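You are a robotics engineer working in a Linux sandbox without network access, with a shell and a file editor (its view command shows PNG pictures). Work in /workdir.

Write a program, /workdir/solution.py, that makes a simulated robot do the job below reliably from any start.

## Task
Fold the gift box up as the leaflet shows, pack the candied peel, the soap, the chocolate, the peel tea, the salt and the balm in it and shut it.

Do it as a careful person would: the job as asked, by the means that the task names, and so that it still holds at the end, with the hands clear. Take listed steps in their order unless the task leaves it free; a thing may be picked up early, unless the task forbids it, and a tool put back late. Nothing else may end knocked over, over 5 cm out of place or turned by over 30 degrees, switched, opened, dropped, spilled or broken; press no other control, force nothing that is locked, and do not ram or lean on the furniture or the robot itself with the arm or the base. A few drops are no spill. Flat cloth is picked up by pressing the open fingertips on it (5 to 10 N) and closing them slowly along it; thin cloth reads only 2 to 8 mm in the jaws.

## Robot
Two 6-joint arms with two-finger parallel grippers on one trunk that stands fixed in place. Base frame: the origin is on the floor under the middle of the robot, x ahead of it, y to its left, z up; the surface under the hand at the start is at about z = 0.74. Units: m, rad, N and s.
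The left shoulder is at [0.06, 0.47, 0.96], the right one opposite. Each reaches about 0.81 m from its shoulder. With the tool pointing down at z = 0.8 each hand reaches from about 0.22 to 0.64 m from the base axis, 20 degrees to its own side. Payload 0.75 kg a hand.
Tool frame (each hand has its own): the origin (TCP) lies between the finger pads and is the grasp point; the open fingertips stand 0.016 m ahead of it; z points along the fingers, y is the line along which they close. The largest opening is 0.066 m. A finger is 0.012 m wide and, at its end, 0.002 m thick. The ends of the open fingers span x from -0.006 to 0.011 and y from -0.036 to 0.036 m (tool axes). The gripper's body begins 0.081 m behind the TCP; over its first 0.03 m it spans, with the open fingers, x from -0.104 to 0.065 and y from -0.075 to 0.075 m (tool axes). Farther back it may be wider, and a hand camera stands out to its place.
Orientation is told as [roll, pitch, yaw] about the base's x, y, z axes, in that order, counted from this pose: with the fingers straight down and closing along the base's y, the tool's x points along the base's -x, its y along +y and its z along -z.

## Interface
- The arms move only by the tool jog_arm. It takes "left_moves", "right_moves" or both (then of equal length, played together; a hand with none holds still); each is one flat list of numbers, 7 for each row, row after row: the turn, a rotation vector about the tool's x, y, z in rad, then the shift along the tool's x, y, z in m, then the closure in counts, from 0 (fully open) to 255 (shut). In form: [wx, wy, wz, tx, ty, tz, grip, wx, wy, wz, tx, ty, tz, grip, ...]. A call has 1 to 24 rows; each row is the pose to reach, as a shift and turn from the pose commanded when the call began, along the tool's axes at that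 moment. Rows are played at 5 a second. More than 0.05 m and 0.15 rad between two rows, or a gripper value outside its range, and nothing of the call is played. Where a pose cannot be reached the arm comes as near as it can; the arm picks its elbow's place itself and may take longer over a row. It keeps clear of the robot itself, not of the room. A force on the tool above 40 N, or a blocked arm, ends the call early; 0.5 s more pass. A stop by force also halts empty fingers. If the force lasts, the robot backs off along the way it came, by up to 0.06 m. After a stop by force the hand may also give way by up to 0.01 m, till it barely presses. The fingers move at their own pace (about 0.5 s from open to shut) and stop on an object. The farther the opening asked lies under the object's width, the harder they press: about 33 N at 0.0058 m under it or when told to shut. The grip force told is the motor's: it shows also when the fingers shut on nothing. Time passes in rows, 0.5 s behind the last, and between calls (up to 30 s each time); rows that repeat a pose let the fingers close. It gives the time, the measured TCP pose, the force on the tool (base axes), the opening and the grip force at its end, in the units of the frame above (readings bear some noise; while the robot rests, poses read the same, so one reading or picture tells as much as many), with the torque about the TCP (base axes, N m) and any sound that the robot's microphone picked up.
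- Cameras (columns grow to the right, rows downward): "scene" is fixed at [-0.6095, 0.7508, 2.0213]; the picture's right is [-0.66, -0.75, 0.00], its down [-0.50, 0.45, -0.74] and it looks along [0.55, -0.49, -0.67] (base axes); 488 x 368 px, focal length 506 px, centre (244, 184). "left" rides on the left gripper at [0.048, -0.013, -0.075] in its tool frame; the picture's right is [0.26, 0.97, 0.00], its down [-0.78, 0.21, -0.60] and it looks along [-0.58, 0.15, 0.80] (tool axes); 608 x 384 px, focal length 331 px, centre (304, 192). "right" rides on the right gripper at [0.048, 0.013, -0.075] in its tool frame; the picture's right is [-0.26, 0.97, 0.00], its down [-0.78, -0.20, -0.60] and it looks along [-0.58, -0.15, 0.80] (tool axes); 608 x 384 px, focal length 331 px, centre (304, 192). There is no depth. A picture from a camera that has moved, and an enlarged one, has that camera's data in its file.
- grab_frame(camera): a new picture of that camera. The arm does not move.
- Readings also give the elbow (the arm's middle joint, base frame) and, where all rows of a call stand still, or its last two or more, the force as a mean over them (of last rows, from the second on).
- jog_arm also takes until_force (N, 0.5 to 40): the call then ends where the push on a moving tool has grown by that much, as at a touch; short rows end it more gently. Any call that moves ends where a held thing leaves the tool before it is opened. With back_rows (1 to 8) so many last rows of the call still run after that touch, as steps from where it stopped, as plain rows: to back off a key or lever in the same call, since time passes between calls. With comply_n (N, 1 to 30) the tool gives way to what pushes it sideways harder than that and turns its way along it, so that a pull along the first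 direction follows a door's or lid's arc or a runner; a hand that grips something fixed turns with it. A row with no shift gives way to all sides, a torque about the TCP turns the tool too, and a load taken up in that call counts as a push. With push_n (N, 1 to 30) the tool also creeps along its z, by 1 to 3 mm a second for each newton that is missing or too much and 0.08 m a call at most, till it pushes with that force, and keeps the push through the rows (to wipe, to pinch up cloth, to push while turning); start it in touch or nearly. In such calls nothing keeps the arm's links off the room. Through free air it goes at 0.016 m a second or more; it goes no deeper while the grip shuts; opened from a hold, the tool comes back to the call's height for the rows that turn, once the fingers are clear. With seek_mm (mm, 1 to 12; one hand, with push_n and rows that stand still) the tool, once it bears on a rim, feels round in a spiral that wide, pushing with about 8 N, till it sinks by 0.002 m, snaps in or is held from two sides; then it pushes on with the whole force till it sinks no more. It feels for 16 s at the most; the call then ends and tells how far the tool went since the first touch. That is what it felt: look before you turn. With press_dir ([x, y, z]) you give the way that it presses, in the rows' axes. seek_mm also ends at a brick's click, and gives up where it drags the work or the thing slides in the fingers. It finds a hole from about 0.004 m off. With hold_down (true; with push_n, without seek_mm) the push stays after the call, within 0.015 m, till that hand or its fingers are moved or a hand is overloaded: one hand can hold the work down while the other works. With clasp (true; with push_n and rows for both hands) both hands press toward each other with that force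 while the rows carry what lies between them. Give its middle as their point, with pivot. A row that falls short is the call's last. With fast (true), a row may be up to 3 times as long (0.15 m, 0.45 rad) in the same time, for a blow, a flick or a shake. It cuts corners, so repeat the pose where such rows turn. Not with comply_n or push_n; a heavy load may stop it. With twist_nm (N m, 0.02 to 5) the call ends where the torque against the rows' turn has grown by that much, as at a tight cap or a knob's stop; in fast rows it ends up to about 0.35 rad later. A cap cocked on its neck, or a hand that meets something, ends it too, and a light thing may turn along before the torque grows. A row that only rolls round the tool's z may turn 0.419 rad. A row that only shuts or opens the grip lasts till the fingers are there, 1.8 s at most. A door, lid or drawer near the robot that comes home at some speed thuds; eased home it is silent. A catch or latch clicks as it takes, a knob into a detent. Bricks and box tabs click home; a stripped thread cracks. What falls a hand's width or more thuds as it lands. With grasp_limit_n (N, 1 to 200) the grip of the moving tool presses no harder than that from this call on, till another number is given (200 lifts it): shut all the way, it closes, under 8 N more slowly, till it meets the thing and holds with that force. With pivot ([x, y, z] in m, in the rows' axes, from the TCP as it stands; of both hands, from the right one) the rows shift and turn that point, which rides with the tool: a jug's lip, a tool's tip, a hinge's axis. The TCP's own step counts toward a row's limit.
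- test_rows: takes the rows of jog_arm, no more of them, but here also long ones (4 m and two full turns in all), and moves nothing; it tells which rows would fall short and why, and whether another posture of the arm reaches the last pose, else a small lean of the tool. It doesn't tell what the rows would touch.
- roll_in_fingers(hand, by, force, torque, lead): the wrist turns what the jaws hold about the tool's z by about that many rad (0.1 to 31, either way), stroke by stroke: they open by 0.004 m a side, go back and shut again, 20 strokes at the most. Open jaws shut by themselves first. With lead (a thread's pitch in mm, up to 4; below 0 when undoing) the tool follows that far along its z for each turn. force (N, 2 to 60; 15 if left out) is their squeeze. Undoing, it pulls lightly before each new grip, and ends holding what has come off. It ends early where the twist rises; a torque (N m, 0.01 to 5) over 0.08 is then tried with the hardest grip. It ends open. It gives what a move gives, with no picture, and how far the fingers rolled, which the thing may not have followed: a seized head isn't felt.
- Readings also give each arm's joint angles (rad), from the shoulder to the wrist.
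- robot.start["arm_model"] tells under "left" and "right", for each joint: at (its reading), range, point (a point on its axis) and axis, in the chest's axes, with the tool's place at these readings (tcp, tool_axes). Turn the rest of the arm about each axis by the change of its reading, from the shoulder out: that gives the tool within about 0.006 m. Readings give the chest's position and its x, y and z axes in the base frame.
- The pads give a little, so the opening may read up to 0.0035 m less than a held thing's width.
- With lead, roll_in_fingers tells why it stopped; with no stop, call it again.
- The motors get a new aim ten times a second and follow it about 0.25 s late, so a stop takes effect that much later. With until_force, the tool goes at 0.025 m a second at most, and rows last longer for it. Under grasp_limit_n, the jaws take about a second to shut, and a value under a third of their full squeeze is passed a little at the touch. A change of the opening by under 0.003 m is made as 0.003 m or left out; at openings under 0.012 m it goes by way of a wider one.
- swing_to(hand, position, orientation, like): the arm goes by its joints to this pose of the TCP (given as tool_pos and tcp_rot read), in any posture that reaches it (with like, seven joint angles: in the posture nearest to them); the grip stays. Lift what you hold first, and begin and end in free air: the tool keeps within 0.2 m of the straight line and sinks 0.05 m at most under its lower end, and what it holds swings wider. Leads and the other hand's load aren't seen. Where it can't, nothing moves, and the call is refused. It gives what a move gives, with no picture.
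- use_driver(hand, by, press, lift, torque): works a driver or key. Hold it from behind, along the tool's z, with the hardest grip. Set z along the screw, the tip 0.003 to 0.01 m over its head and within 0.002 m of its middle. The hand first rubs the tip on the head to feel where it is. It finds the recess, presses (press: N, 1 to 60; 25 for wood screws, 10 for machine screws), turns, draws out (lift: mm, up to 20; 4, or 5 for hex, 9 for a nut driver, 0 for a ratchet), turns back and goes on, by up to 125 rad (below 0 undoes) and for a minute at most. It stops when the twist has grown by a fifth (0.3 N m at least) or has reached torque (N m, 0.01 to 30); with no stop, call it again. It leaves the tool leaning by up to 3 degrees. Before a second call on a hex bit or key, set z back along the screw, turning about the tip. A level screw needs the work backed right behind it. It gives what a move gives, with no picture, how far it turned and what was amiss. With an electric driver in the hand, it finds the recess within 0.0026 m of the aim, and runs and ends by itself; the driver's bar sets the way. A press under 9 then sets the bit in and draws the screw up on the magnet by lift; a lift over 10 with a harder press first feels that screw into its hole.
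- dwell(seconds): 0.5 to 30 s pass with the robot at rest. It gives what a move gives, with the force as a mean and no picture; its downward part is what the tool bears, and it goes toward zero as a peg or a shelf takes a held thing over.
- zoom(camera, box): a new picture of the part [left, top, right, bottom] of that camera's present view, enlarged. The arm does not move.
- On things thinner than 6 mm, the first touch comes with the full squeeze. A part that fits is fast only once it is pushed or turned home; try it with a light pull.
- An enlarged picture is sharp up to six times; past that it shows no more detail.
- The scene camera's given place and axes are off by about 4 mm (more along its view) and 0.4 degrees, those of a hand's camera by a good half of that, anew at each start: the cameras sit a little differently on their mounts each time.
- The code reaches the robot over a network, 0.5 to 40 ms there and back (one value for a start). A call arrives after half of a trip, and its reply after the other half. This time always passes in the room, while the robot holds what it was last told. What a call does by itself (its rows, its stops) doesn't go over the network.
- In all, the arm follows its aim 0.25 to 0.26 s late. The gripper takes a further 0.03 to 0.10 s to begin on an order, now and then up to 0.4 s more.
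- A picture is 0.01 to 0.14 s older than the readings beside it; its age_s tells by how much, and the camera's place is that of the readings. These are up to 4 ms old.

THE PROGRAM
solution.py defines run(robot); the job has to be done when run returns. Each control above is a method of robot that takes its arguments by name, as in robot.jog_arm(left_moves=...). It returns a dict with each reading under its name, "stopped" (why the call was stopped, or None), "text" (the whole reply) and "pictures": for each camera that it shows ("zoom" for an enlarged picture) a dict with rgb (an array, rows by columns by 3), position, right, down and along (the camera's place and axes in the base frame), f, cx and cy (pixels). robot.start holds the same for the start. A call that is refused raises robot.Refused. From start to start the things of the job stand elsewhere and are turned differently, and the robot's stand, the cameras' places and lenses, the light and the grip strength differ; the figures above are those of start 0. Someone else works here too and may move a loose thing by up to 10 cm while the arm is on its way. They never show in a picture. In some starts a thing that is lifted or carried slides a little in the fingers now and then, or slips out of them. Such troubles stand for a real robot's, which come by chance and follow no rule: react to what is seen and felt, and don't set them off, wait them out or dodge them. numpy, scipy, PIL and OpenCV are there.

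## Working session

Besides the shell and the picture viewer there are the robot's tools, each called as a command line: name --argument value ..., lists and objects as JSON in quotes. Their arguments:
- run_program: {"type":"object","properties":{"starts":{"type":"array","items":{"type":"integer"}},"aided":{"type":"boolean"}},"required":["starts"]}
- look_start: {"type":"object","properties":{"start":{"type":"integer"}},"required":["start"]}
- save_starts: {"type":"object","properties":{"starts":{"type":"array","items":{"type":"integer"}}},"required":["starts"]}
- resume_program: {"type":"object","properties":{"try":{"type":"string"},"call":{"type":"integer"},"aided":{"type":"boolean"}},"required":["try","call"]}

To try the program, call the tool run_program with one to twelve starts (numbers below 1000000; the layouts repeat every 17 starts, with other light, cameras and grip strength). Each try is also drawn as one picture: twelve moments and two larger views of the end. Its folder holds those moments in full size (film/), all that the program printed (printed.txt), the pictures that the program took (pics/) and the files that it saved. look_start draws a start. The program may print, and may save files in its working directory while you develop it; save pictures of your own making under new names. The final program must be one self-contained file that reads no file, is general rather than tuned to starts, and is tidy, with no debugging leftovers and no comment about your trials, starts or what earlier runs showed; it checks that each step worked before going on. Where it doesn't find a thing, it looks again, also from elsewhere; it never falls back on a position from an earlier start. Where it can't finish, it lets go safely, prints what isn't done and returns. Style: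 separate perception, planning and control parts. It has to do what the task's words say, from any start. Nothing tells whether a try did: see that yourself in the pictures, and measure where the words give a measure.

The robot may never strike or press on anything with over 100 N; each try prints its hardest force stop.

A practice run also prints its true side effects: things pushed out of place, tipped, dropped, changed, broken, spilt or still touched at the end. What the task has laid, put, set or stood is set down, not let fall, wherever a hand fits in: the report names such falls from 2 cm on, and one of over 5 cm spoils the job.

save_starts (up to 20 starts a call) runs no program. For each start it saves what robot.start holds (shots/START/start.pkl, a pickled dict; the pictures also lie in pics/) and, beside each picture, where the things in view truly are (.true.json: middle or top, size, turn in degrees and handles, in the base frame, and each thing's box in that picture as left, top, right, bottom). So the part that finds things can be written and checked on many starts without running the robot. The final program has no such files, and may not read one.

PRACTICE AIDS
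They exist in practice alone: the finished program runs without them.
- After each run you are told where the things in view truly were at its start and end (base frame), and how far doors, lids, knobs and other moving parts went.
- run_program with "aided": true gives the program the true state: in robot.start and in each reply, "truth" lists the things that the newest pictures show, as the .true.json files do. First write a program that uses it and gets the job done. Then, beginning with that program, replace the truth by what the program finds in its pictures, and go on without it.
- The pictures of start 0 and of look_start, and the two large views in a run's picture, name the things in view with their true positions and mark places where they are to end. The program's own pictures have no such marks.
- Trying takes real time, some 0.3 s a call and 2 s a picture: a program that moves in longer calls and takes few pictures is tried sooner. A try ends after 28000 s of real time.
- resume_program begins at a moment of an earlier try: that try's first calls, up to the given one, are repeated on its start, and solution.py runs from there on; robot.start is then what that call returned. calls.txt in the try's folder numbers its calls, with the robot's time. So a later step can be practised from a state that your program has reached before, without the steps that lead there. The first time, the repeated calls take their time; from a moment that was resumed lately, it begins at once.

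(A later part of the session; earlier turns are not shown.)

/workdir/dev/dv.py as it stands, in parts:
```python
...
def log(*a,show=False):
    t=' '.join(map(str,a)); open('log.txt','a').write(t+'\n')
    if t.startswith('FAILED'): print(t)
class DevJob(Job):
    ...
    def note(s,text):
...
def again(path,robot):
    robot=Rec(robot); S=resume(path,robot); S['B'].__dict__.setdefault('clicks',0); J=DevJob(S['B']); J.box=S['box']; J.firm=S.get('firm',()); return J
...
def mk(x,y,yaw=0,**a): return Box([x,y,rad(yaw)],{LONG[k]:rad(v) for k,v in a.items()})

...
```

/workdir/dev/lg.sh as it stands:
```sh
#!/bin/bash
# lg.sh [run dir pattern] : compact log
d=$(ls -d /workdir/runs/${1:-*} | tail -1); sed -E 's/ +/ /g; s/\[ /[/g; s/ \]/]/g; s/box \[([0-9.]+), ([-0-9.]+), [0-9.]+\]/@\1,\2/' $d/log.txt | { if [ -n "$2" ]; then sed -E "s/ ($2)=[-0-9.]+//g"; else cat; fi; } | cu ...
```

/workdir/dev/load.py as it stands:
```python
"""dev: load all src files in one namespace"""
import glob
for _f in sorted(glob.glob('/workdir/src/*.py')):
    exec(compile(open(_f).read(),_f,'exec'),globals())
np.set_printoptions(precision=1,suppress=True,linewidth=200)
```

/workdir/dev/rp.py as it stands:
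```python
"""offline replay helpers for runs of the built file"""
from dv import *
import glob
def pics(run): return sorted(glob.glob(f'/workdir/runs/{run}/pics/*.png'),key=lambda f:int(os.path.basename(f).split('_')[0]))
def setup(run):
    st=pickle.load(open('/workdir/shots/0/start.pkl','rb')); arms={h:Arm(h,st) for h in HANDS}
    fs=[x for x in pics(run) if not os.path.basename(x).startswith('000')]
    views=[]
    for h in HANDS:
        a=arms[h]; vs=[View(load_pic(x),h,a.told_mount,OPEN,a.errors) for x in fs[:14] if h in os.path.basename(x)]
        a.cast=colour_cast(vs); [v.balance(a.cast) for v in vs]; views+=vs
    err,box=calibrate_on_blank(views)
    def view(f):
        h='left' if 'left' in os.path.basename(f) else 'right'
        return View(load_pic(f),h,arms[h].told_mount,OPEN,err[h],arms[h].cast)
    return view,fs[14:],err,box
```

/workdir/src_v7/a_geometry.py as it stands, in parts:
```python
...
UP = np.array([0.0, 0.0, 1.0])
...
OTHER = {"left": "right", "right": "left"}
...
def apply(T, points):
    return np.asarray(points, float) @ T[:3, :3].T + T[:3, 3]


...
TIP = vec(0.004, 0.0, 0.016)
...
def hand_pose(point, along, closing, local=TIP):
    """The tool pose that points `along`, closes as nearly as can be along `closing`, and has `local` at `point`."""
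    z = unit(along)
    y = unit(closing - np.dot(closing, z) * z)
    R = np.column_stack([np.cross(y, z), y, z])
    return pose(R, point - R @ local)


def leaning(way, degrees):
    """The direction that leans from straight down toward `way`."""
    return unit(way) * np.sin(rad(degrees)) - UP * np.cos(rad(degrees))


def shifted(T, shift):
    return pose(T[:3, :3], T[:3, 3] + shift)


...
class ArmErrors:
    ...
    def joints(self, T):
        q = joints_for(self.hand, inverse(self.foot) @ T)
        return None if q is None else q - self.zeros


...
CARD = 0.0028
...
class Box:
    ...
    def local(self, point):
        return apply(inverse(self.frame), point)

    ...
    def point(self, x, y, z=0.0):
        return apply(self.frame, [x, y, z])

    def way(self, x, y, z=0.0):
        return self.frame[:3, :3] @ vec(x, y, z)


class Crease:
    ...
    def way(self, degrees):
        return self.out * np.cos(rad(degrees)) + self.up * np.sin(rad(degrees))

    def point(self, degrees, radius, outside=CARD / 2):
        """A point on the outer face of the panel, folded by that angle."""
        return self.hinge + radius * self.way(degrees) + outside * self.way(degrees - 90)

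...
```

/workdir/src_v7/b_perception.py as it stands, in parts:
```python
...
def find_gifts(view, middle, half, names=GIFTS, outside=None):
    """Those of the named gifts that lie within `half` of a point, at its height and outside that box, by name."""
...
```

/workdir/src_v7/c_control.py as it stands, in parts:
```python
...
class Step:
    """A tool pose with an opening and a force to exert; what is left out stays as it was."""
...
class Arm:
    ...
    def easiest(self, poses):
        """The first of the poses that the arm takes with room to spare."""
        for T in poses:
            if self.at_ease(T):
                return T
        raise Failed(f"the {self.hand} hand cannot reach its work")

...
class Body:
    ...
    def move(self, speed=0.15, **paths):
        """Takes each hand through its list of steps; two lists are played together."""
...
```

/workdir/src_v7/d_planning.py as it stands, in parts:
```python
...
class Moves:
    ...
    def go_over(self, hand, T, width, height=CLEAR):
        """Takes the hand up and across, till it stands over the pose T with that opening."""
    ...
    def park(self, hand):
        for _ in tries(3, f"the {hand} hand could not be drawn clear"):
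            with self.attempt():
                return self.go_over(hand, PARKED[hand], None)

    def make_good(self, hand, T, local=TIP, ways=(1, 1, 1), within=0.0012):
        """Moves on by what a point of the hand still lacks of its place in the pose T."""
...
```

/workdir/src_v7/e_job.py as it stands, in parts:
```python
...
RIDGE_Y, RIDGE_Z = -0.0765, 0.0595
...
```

View /workdir/m.png

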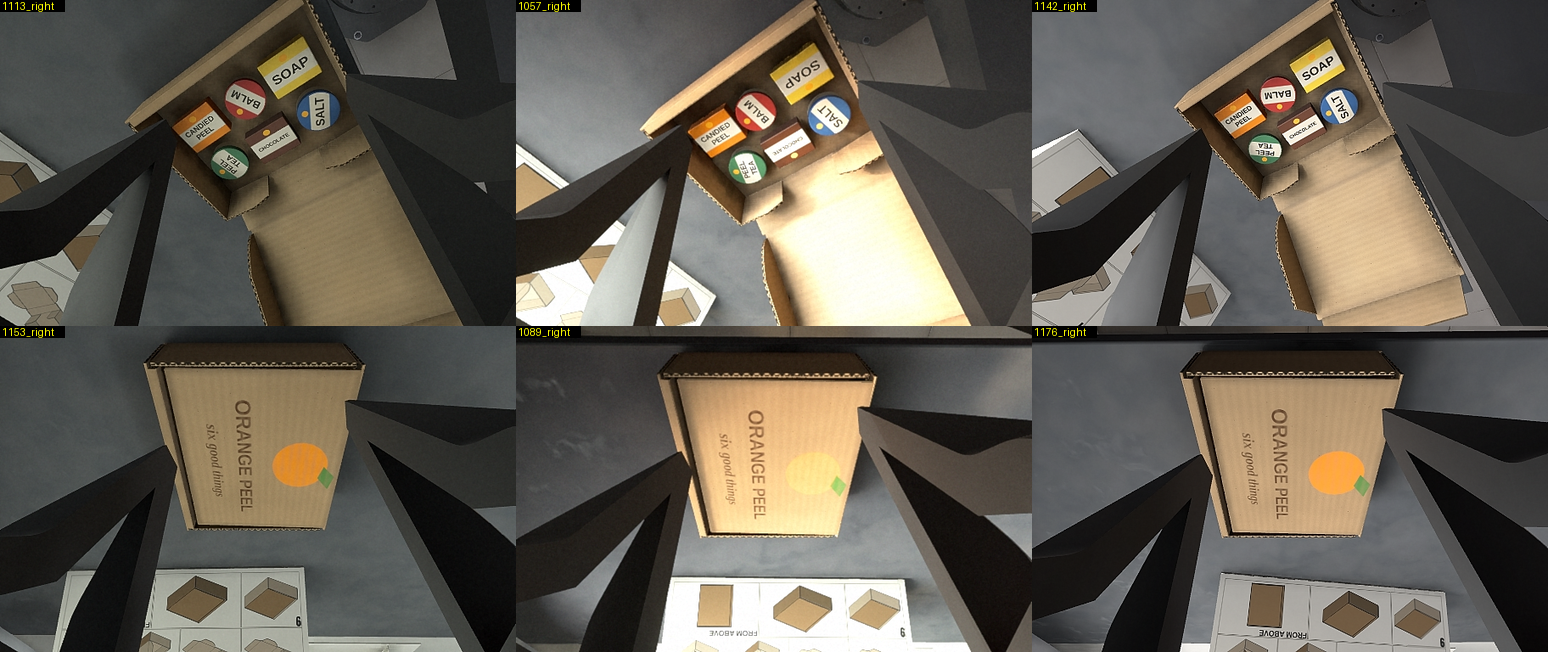

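View /workdir/runs/114_start509/film.png

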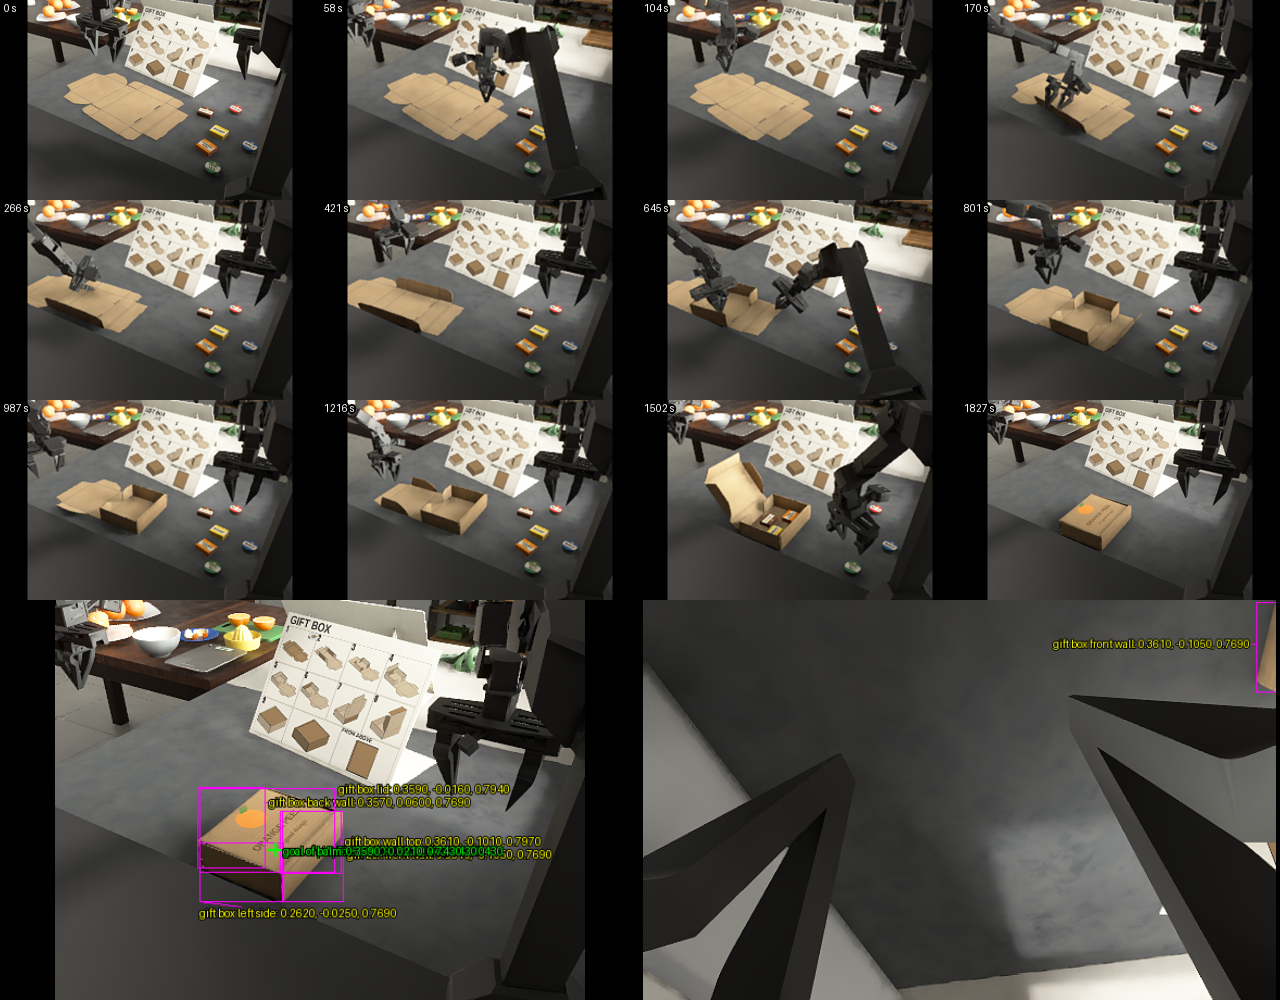

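```bash
cd /workdir; python3 dev/mont.py 3 0.9 runs/114_start509/pics/1067_right.png runs/114_start509/pics/1070_right.png runs/114_start509/pics/1073_right.png; grep -n -A12 "^GIFTS\|^Kind" src/a_geometry.py
```

```text
366:Kind = namedtuple("Kind", "hue shade length width")
367:GIFTS = {"candied peel": Kind(32, 1.03, 0.052, 0.042), "soap": Kind(54, 1.0, 0.052, 0.040),
368-         "chocolate": Kind(17, 0.57, 0.052, 0.042), "peel tea": Kind(148, 0.6, 0.046, 0.046),
369-         "salt": Kind(216, 0.77, 0.046, 0.046), "balm": Kind(2, 0.85, 0.044, 0.044)}
370-GIFT_HEIGHT = 0.0177
371-
372-
373-class Gift(namedtuple("Gift", "name foot along")):
374-    """A gift with the middle of its underside and the level direction of its label."""
375-
376-    @property
377-    def kind(self):
378-        return GIFTS[self.name]
379-
```

View /workdir/m.png

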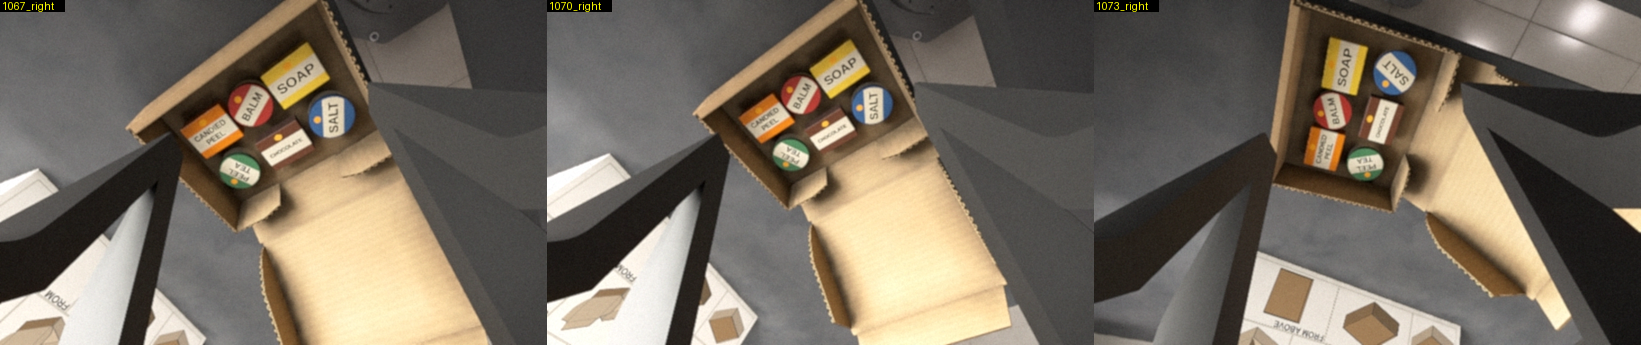

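```bash
cd /workdir && cat dev/an_g3.py; cd dev && cat > an_s3.py <<'E'
from rp import *
view,fs,err,_=setup('114_start509')
box=mk(0.359,-0.022,0,RS=89,LS=89,RBE=90,LBE=87,RFE=90,LFE=90,FW=90,WT=85,IW=95,BW=44,LID=11,RW=93,LW=93,FLAP=55)
V=[view(f'/workdir/runs/114_start509/pics/{n}_right.png') for n in (1040,1067,1070,1073)]
pickle.dump([v.__dict__ for v in V],open('/tmp/v509.pkl','wb'))
for v in V: print(list(find_gifts(v,box.point(0,0,CARD/2),0.11)))
E
python3 an_s3.py; cd ..
```

```text
from dv import *
import glob,sys
from multiprocessing import Pool
def files():
  for d in sorted(glob.glob('/workdir/runs/'+(sys.argv[1] if len(sys.argv)>1 else '0[789]*'))):
    try: L=open(d+'/log.txt').read()
    except: continue
    ns=[int(x) for x in re.findall(r'^\[(\d+)\] packed',L,flags=re.M)]
    if not ns: continue
    for f in sorted(glob.glob(d+'/view*.pkl')):
        if ns[0]<=int(f[-8:-4])<=min(ns[-1],ns[0]+260): yield f
def one(f):
    v,t=load_view(f); out=[]
    if not t or v.hand!='right': return out
    G={x['name']:x for x in t if x['name'] in GIFTS}; c=v.camera
    F=find_gifts(v,vec(0.45,-0.22,TABLE+0.001),0.3)
    for k,x in G.items():
        p=vec(*x['centre'][:2],x['centre'][2]+0.009)
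        if v.shows(p,0.026) and np.linalg.norm(p-c[:3,3])<0.5 and unit(c[:3,3]-p)[2]>0.6:
            out.append((k,'ok' if k in F and apart(F[k].foot,p)<0.014 else 'miss',f[14:-4]))
    for k,g in F.items():
        if k not in G or apart(g.foot,G[k]['centre'])>0.03: out.append((k,'wrong',f[14:-4]))
    return out
if __name__=='__main__':
    cv2.setNumThreads(1)
    with Pool() as p: R=sum(p.map(one,list(files())),[])
    for k in GIFTS:
        print(k,{s:sum(r[:2]==(k,s) for r in R) for s in ('ok','miss','wrong')},[r[1][0]+r[2] for r in R if r[0]==k and r[1]!='ok'][:8])
['salt', 'peel tea', 'chocolate', 'soap', 'candied peel']
['salt', 'peel tea', 'chocolate', 'soap', 'candied peel']
['salt', 'peel tea', 'chocolate', 'soap']
['salt', 'peel tea', 'chocolate', 'candied peel', 'soap']
```

```bash
cd /workdir && for d in runs/104_start21[4-9] runs/104_start22* runs/113_start40[467]; do echo == $d; dev/lg.sh $(basename $d) | grep -E "squeeze [0-9]|SOUND|\] front:" | sed -E 's/.*front:.*\|.* (FW=.*)/   -> \1/' | cut -c1-140; done | head -100
```

```text
== runs/104_start214
[552] squeeze 30 push 15: L w=0.0 sq=9 F=24 e=[-0.9 0.6 -0.2] R w=8.1 sq=32 F=4 e=[1.8 1.7 0.1] | 
[554] squeeze 14 push 24: L w=0.0 sq=9 F=28 e=[-0.7 0.5 -0.4] R w=8.4 sq=14 F=6 e=[2. 1.3 0.4] | 
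[556] squeeze 8 push 29: L w=0.0 sq=9 F=32 e=[-0.4 1.1 -1.] R w=8.7 sq=10 F=8 e=[1.7 0.8 -0.8] | 
 SOUND 557 click, click
[558] squeeze 5 push 32: L w=0.0 sq=9 F=32 e=[-1. 2.1 -2.2] R w=9.3 sq=6 F=3 e=[1.5 1.6 0.6] | 
   -> FW=89.5 WT=81.6 IW=97.6
== runs/104_start215
[529] squeeze 30 push 15: L w=0.0 sq=8 F=19 e=[0.3 -0.5 0.8] R w=8.1 sq=33 F=11 e=[0.6 0.5 1.3] | 
[531] squeeze 14 push 24: L w=0.0 sq=8 F=25 e=[0.8 0. 0.4] R w=8.4 sq=14 F=6 e=[1. 1.1 0.1] | 
 SOUND 533 click, click
[533] squeeze 8 push 29: L w=0.0 sq=8 F=31 e=[0.6 1.1 -1.5] R w=9.0 sq=8 F=6 e=[0.7 0.6 0.1] | 
[535] squeeze 5 push 32: L w=0.0 sq=8 F=31 e=[0.6 1.3 -1.7] R w=9.2 sq=7 F=5 e=[0.7 0.7 0.1] | 
   -> FW=89.6 WT=80.5 IW=98.7
== runs/104_start216
[540] squeeze 30 push 15: L w=0.0 sq=24 F=20 e=[0.2 -0.8 1.7] R w=7.9 sq=34 F=4 e=[-1.6 0.8 0.2] | 
[542] squeeze 14 push 24: L w=0.0 sq=24 F=27 e=[0.7 -0.8 1.5] R w=8.4 sq=15 F=13 e=[-1.5 1.1 -0.1] | 
 SOUND 544 click, click
[544] squeeze 8 push 29: L w=0.0 sq=24 F=30 e=[0.5 0.2 -0.5] R w=9.0 sq=9 F=5 e=[-1.3 1.2 -0.6] | 
[546] squeeze 5 push 32: L w=0.0 sq=23 F=33 e=[0.4 0.2 -0.5] R w=9.2 sq=7 F=9 e=[-1.4 1.1 -0.4] | 
   -> FW=89.6 WT=79.2 IW=99.9
== runs/104_start217
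[545] squeeze 30 push 15: L w=0.0 sq=2 F=17 e=[0.8 -0.1 0.1] R w=8.0 sq=28 F=5 e=[-0.1 0.3 0.7] | 
[547] squeeze 14 push 24: L w=0.0 sq=2 F=26 e=[1.1 0.3 -0.2] R w=8.4 sq=15 F=13 e=[0. 1.3 0.6] | 
 SOUND 549 click, click
[549] squeeze 8 push 29: L w=0.0 sq=2 F=31 e=[0.8 1.3 -2.2] R w=9.1 sq=8 F=6 e=[-0.1 1.3 0.6] | 
[551] squeeze 5 push 32: L w=0.0 sq=2 F=32 e=[0.7 1.5 -2.4] R w=9.2 sq=6 F=7 e=[-0.2 1.4 0.6] | 
   -> FW=89.5 WT=84.1 IW=95.1
== runs/104_start218
[511] squeeze 30 push 15: L w=0.0 sq=12 F=20 e=[0.3 -0.4 1.] R w=10.1 sq=15 F=7 e=[0.7 0.3 0.1] | 
[513] squeeze 14 push 24: L w=0.0 sq=12 F=27 e=[0.3 0.5 0.4] R w=9.0 sq=12 F=3 e=[0.8 0.5 0.1] | 
[515] squeeze 8 push 29: L w=0.0 sq=11 F=31 e=[0.4 0.9 0.2] R w=8.6 sq=8 F=4 e=[0.9 1.4 0.3] | 
 SOUND 516 click, click
[517] squeeze 5 push 32: L w=0.0 sq=11 F=34 e=[0.2 1.8 -1.9] R w=9.4 sq=6 F=15 e=[0.8 0.7 0.9] | 
   -> FW=89.6 WT=79.7 IW=99.4
== runs/104_start219
[580] squeeze 30 push 15: L w=0.0 sq=18 F=19 e=[0.6 -0.1 0.9] R w=8.2 sq=33 F=6 e=[0.4 -0.2 0.2] | 
[582] squeeze 14 push 24: L w=0.0 sq=18 F=26 e=[0.6 0.1 0.8] R w=8.6 sq=14 F=10 e=[0.5 -0.2 0.1] | 
[584] squeeze 8 push 29: L w=0.0 sq=18 F=31 e=[0.7 0.9 -0.2] R w=9.0 sq=9 F=13 e=[0.5 0.2 -0.] | 
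 SOUND 585 click, click
[586] squeeze 5 push 32: L w=0.0 sq=18 F=33 e=[0.9 1.5 -1.1] R w=9.4 sq=7 F=17 e=[0.6 0.3 -0.3] | 
   -> FW=89.6 WT=79.5 IW=99.7
== runs/104_start220
[521] squeeze 30 push 15: L w=0.0 sq=2 F=20 e=[0.7 -0.4 1.2] R w=8.2 sq=33 F=13 e=[-0.1 0.6 -0.1] | 
[523] squeeze 14 push 24: L w=0.0 sq=2 F=28 e=[0.7 -0.5 0.9] R w=8.6 sq=14 F=5 e=[0. 0.6 -0.1] | 
[525] squeeze 8 push 29: L w=0.0 sq=2 F=28 e=[0.6 0.7 -1.] R w=9.1 sq=9 F=7 e=[-0.1 1. -0.1] | 
 SOUND 526 click, click
[527] squeeze 5 push 32: L w=0.0 sq=2 F=32 e=[0.8 1. -1.3] R w=9.3 sq=7 F=6 e=[0. 1.1 -0.2] | 
   -> FW=89.6 WT=79.8 IW=99.3
== runs/104_start221
[529] squeeze 30 push 15: L w=0.0 sq=3 F=21 e=[-1.9 0.9 -0.1] R w=9.1 sq=22 F=9 e=[2.1 1. 1.4] | 
[531] squeeze 14 push 24: L w=0.0 sq=3 F=29 e=[-1.9 1.3 -0.6] R w=8.6 sq=12 F=4 e=[2.3 1.7 1.6] | 
 SOUND 533 click, click
[533] squeeze 8 push 29: L w=0.0 sq=3 F=33 e=[-2.4 2.6 -2.5] R w=9.1 sq=9 F=4 e=[2. 1.8 2.] | 
[535] squeeze 5 push 32: L w=0.0 sq=2 F=32 e=[-2.9 2.9 -3.] R w=9.6 sq=5 F=9 e=[1.7 2. 3.2] | 
   -> FW=89.5 WT=91.7 IW=87.6
== runs/104_start222
[513] squeeze 30 push 15: L w=0.0 sq=10 F=19 e=[0.1 -2. 2.2] R w=8.1 sq=26 F=8 e=[-0.3 0.1 0.1] | 
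[515] squeeze 14 push 24: L w=0.0 sq=10 F=27 e=[-0.2 -0.7 1.] R w=8.1 sq=26 F=8 e=[-0.3 0. 0.1] | 
[517] squeeze 8 push 29: L w=0.0 sq=10 F=30 e=[-0.1 0.6 -0.7] R w=9.0 sq=10 F=9 e=[-0.4 0. 0.1] | 
 SOUND 518 click, click
[519] squeeze 5 push 32: L w=0.0 sq=10 F=34 e=[-0.2 0.8 -1.3] R w=9.3 sq=7 F=10 e=[-0.4 0. 0.1] | 
   -> FW=89.6 WT=80.1 IW=99
== runs/104_start223
[448] squeeze 30 push 15: L w=0.0 sq=18 F=22 e=[-0.7 -1.2 1.4] R w=8.0 sq=33 F=4 e=[0.3 0.4 -0.2] | 
[450] squeeze 14 push 24: L w=0.0 sq=17 F=29 e=[-0.6 -1.1 1.2] R w=8.4 sq=14 F=13 e=[0.1 -0.1 -0.2] | 
 SOUND 452 click, click
[452] squeeze 8 push 29: L w=0.0 sq=17 F=30 e=[-0.5 0.3 -0.9] R w=9.0 sq=9 F=2 e=[0.1 0.3 -0.6] | 
[454] squeeze 5 push 32: L w=0.0 sq=17 F=33 e=[-0.5 0.4 -0.9] R w=9.2 sq=7 F=7 e=[0.1 0.1 -0.6] | 
   -> FW=89.6 WT=78.9 IW=100.2
== runs/113_start404
[574] squeeze 30 push 15: L w=0.0 sq=24 F=23 e=[0.7 -2.2 4.2] R w=8.3 sq=33 F=13 e=[-0.3 0.5 0.1] | 
[576] squeeze 14 push 24: L w=0.0 sq=24 F=30 e=[0.7 -2.2 4.] R w=8.6 sq=14 F=7 e=[-0.5 0.4 0.] | 
 SOUND 578 click, click
[578] squeeze 8 push 29: L w=0.0 sq=24 F=33 e=[0.7 -1. 1.9] R w=9.2 sq=9 F=7 e=[-0.5 0.7 0.] | 
[580] squeeze 5 push 32: L w=0.0 sq=24 F=34 e=[0.7 -0.9 1.8] R w=9.2 sq=6 F=7 e=[-0.5 0.7 0.] | 
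   -> FW=89.6 WT=79.5 IW=99.6
== runs/113_start406
[591] squeeze 30 push 15: L w=0.0 sq=24 F=19 e=[-0.2 -1.9 1.] R w=8.3 sq=23 F=9 e=[-0.4 1.3 1.8] | 
[593] squeeze 14 push 24: L w=0.0 sq=24 F=29 e=[-0.2 -1.8 1.] R w=8.3 sq=23 F=8 e=[-0.4 1.3 1.8] | 
[595] squeeze 8 push 29: L w=0.0 sq=25 F=36 e=[-0.2 -1.6 1.] R w=8.3 sq=23 F=10 e=[-0.4 1.2 1.8] | 
[597] squeeze 5 push 32: L w=0.0 sq=25 F=35 e=[-0.4 -1.4 0.8] R w=8.3 sq=23 F=9 e=[-0.6 1.3 1.9] | 
[599] squeeze 30 push 15: L w=0.0 sq=24 F=20 e=[-0.5 -1.6 0.9] R w=8.3 sq=23 F=9 e=[-0.6 1.3 1.9] | 
[601] squeeze 14 push 24: L w=0.0 sq=25 F=29 e=[-0.3 -1.6 0.9] R w=8.3 sq=24 F=10 e=[-0.6 1.3 1.9] | 
[603] squeeze 8 push 29: L w=0.0 sq=25 F=33 e=[-0.3 -1.6 0.8] R w=8.3 sq=23 F=9 e=[-0.6 1.2 1.9] | 
[605] squeeze 5 push 32: L w=0.0 sq=24 F=37 e=[-0.3 -1.6 0.8] R w=8.3 sq=24 F=10 e=[-0.6 1.2 1.9] | 
[607] squeeze 30 push 15: L w=0.0 sq=24 F=22 e=[-0.4 -1.7 0.8] R w=8.3 sq=23 F=9 e=[-0.6 1.2 1.9] | 
[609] squeeze 14 push 24: L w=0.0 sq=24 F=28 e=[-0.3 -1.7 0.8] R w=8.3 sq=23 F=10 e=[-0.5 1.2 1.9] | 
[611] squeeze 8 push 29: L w=0.0 sq=24 F=33 e=[-0.3 -1.7 0.8] R w=8.3 sq=23 F=10 e=[-0.5 1.2 1.9] | 
[613] squeeze 5 push 32: L w=0.0 sq=24 F=37 e=[-0.2 -1.6 0.7] R w=8.3 sq=24 F=10 e=[-0.5 1.2 1.9] | 
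[631] front: (382.5,-20.2,0.3) RS=88 LS=89 RBE=89 LBE=83 RFE=90 LFE=90 FW=54 WT=34 IW=72 sh=0.83 | @0.38,-0.023 y0 t0 LS=88.2 RBE=85.8 LBE=8
[685] squeeze 30 push 15: L w=0.0 sq=24 F=19 e=[1.5 -1.1 0.7] R w=8.1 sq=34 F=6 e=[0. 0.1 0.] | 
[687] squeeze 14 push 24: L w=0.0 sq=24 F=27 e=[1.6 -1. 0.6] R w=8.5 sq=15 F=5 e=[0. 0.1 -0.1] | 
 SOUND 689 click, click
[689] squeeze 8 push 29: L w=0.0 sq=24 F=29 e=[1.5 0.3 -1.2] R w=9.2 sq=8 F=4 e=[-0.1 -0. -1.7] | 
[691] squeeze 5 push 32: L w=0.0 sq=24 F=33 e=[1.5 0.4 -1.3] R w=9.2 sq=6 F=4 e=[-0.1 0.1 -1.7] | 
   -> FW=89.6 WT=79.5 IW=99.6
== runs/113_start407
[589] squeeze 30 push 15: L w=0.0 sq=10 F=19 e=[-0.4 -1.2 0.2] R w=8.0 sq=33 F=13 e=[-1.1 0.8 0.1] | 
[591] squeeze 14 push 24: L w=0.0 sq=9 F=31 e=[-0.5 -0.9 -0.2] R w=8.7 sq=15 F=6 e=[-1. 0.9 0.1] | 
```

```bash
cd /workdir && grep -h "CKPT fold_front" runs/104_start223/log.txt runs/113_start404/log.txt runs/104_start216/log.txt | cut -c1-200; sed -n '/^def hand_pose/,/^# ---\|^class ArmErrors/p' src/a_geometry.py | head -90; grep -n "^HALF_X\|^CARD\|^TIP\|^FLARE\|^def leaning" -A1 src/a_geometry.py; grep -n -A22 "^PANELS" src/a_geometry.py
```

```text
CKPT fold_front 464 box [0.368, 0.029, 0.742] y0 t0 LS=88.8 RBE=87.4 LBE=87.1 LFE=89.6 FW=89.6 WT=78.9 IW=100.2
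CKPT fold_front 590 box [0.364, 0.033, 0.742] y2 t0 LS=88.9 RBE=86.5 LBE=86.7 LFE=89.6 FW=89.6 WT=79.5 IW=99.6
CKPT fold_front 556 box [0.371, 0.032, 0.742] y1 t0 LS=89.5 RBE=86.8 LBE=87.6 LFE=89.6 FW=89.6 WT=79.2 IW=99.9
def hand_pose(point, along, closing, local=TIP):
    """The tool pose that points `along`, closes as nearly as can be along `closing`, and has `local` at `point`."""
    z = unit(along)
    y = unit(closing - np.dot(closing, z) * z)
    R = np.column_stack([np.cross(y, z), y, z])
    return pose(R, point - R @ local)


def leaning(way, degrees):
    """The direction that leans from straight down toward `way`."""
    return unit(way) * np.sin(rad(degrees)) - UP * np.cos(rad(degrees))


def shifted(T, shift):
    return pose(T[:3, :3], T[:3, 3] + shift)


def finger_pose(point, along, closing, side=0, width=0.0):
    """The pose with the end of one pad (side +1 or -1; 0 for both) over a point and down at its height."""
    T = hand_pose(point, along, closing, pad_end(side, width))
    return shifted(T, UP * (point[2] - finger_points(T, width, side)[:, 2].min()))


def chain(hand, q):
    """Elbow, wrist and tool pose at the joint angles q."""
    s = MIRROR[hand]
    waist = turn([0, 0, s * q[0]])
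    elbow = SHOULDER[hand] + waist @ vec(np.sin(q[1] + CRANK), 0, np.cos(q[1] + CRANK)) * UPPER_ARM
    forearm = waist @ turn([0, q[1] + q[2], 0])
    wrist = elbow + forearm[:, 2] * FOREARM
    R = forearm @ turn([0, 0, s * q[3]]) @ turn([0, q[4], 0]) @ turn([0, 0, s * q[5]])
    return elbow, wrist, pose(R, wrist + WRIST * R[:, 2])


def forward(hand, q):
    return chain(hand, q)[2]


def joint_loads(hand, q, point, force):
    """The torques with which the joints exert that force at that point."""
    s = MIRROR[hand]
    elbow, wrist, tool = chain(hand, q)
    across = turn([0, 0, s * q[0]])[:, 1]
    forearm = unit(wrist - elbow)
    axes = [s * UP, across, across, s * forearm, turn(s * q[3] * forearm) @ across, s * tool[:3, 2]]
    hubs = [SHOULDER[hand], SHOULDER[hand], elbow, wrist, wrist, wrist]
    return np.array([axis @ np.cross(point - hub, force) for axis, hub in zip(axes, hubs)])


def joints_for(hand, T):
    """Joint angles that give the tool pose T, or None where the arm is too short."""
    w = T[:3, 3] - WRIST * T[:3, 2] - SHOULDER[hand]
    azimuth, out = np.arctan2(w[1], w[0]), np.hypot(w[0], w[1])
    cos_bend = (w @ w - UPPER_ARM ** 2 - FOREARM ** 2) / (2 * UPPER_ARM * FOREARM)
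    if abs(cos_bend) >= 1:
        return None
    bend = np.arccos(cos_bend)
    upper = np.arctan2(out, w[2]) - np.arctan2(FOREARM * np.sin(bend), UPPER_ARM + FOREARM * cos_bend)
    M = (turn([0, 0, azimuth]) @ turn([0, upper + bend, 0])).T @ T[:3, :3]
    s = MIRROR[hand]
    return vec(s * azimuth, upper - CRANK, bend + CRANK, s * np.arctan2(M[1, 2], M[0, 2]),
               np.arccos(np.clip(M[2, 2], -1, 1)), s * np.arctan2(M[2, 1], -M[2, 0]))


class ArmErrors:
99:TIP = vec(0.004, 0.0, 0.016)
100:FLARE = 0.096
101-FINGER = np.array([
--
143:def leaning(way, degrees):
144-    """The direction that leans from straight down toward `way`."""
--
229:CARD = 0.0028
230:HALF_X, HALF_Y = 0.0965, 0.0815
231-FOLDING_PLACE = vec(0.388, 0.205, 0.0)
254:PANELS = {
255-    "floor": (None, (0, 0), (1, 0), _both([(0.0965, -0.0815), (0.0965, 0.0815)])),
256-    "right side": ("floor", (0.0965, 0), (0, -1), _SIDE),
257-    "left side": ("floor", (-0.0965, 0), (0, 1), _mirrored(_SIDE)),
258-    "right back ear": ("right side", (0.1244, 0.0786), (1, 0), _EAR),
259-    "left back ear": ("left side", (-0.1244, 0.0786), (1, 0), _mirrored(_EAR)),
260-    "right front ear": ("right side", (0.1244, -0.0786), (-1, 0), _flipped(_EAR)),
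261-    "left front ear": ("left side", (-0.1244, -0.0786), (-1, 0), _flipped(_mirrored(_EAR))),
262-    "front wall": ("floor", (0, -0.0815), (-1, 0), _both([(0.0978, -0.1376), (0.0978, -0.0815)])),
263-    "wall top": ("front wall", (0, -0.1368), (-1, 0), _both([(0.094, -0.1432), (0.094, -0.1376)])),
264-    "inner wall": ("wall top", (0, -0.1432), (-1, 0), _both(_INNER)),
265-    "back wall": ("floor", (0, 0.0815), (1, 0), _both([(0.0963, 0.0815), (0.0963, 0.1368)])),
266-    "lid": ("back wall", (0, 0.1368), (1, 0), _both([(0.0922, 0.1368), (0.0922, 0.289)])),
267-    "right lid wing": ("lid", (0.0918, 0.2128), (0, -1), _WING),
268-    "left lid wing": ("lid", (-0.0918, 0.2128), (0, 1), _mirrored(_WING)),
269-    "lid flap": ("lid", (0, 0.289), (1, 0), _both([(0.087, 0.289), (0.0752, 0.3352)])),
270-}
271-NAMES = list(PANELS)
272-OUTLINES = {name: np.array([(x, y, 0.0) for x, y in PANELS[name][3]]) for name in NAMES}
273-
274-
275-class Box:
276-    """Where the box lies and how far each crease is folded."""
```

```bash
cd /workdir && cat > dev/x_top.py <<'E'
from dv import *
def go(robot,ck,hand='right',y=-0.0755,forces=(14,20,25,30),lean=8):
    J=again(ck,robot); J.verbose=True; J.watch=hand; J.both=True
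    b=J.box; arm=J.arms[hand]
    J.park(OTHER[hand])
    T=arm.easiest(hand_pose(b.point(0,y,RIDGE_Z),leaning(b.way(1,0),lean),b.way(s,0)) for s in (-1,1))
    log('q',arm.joints(T))
    J.go_over(hand,T,0)
    for force in forces:
        J.move(hand,[shifted(T,0.01*UP)]); J.make_good(hand,shifted(T,0.01*UP))
        J.move(hand,[shifted(arm.goal,-0.01*UP)],0.02)
        J.move(hand,[Step(push=-f*UP) for f in np.linspace(4,force,8)]+[Step()]*10,0.02)
        J.note(f'  push {force} {b.local(apply(arm.tool,TIP))*1000}')
        J.move(hand,[Step(arm.tool,push=0),shifted(T,0.01*UP)],0.03)
        J.note('  off')
    print(open('log.txt').read())
E
cat > solution.py <<'E'
import sys; sys.path.insert(0,'/workdir/dev')
from x_top import *
def run(robot): go(robot,'104_start223/fold_front')
E
```

```text
(no output)
```

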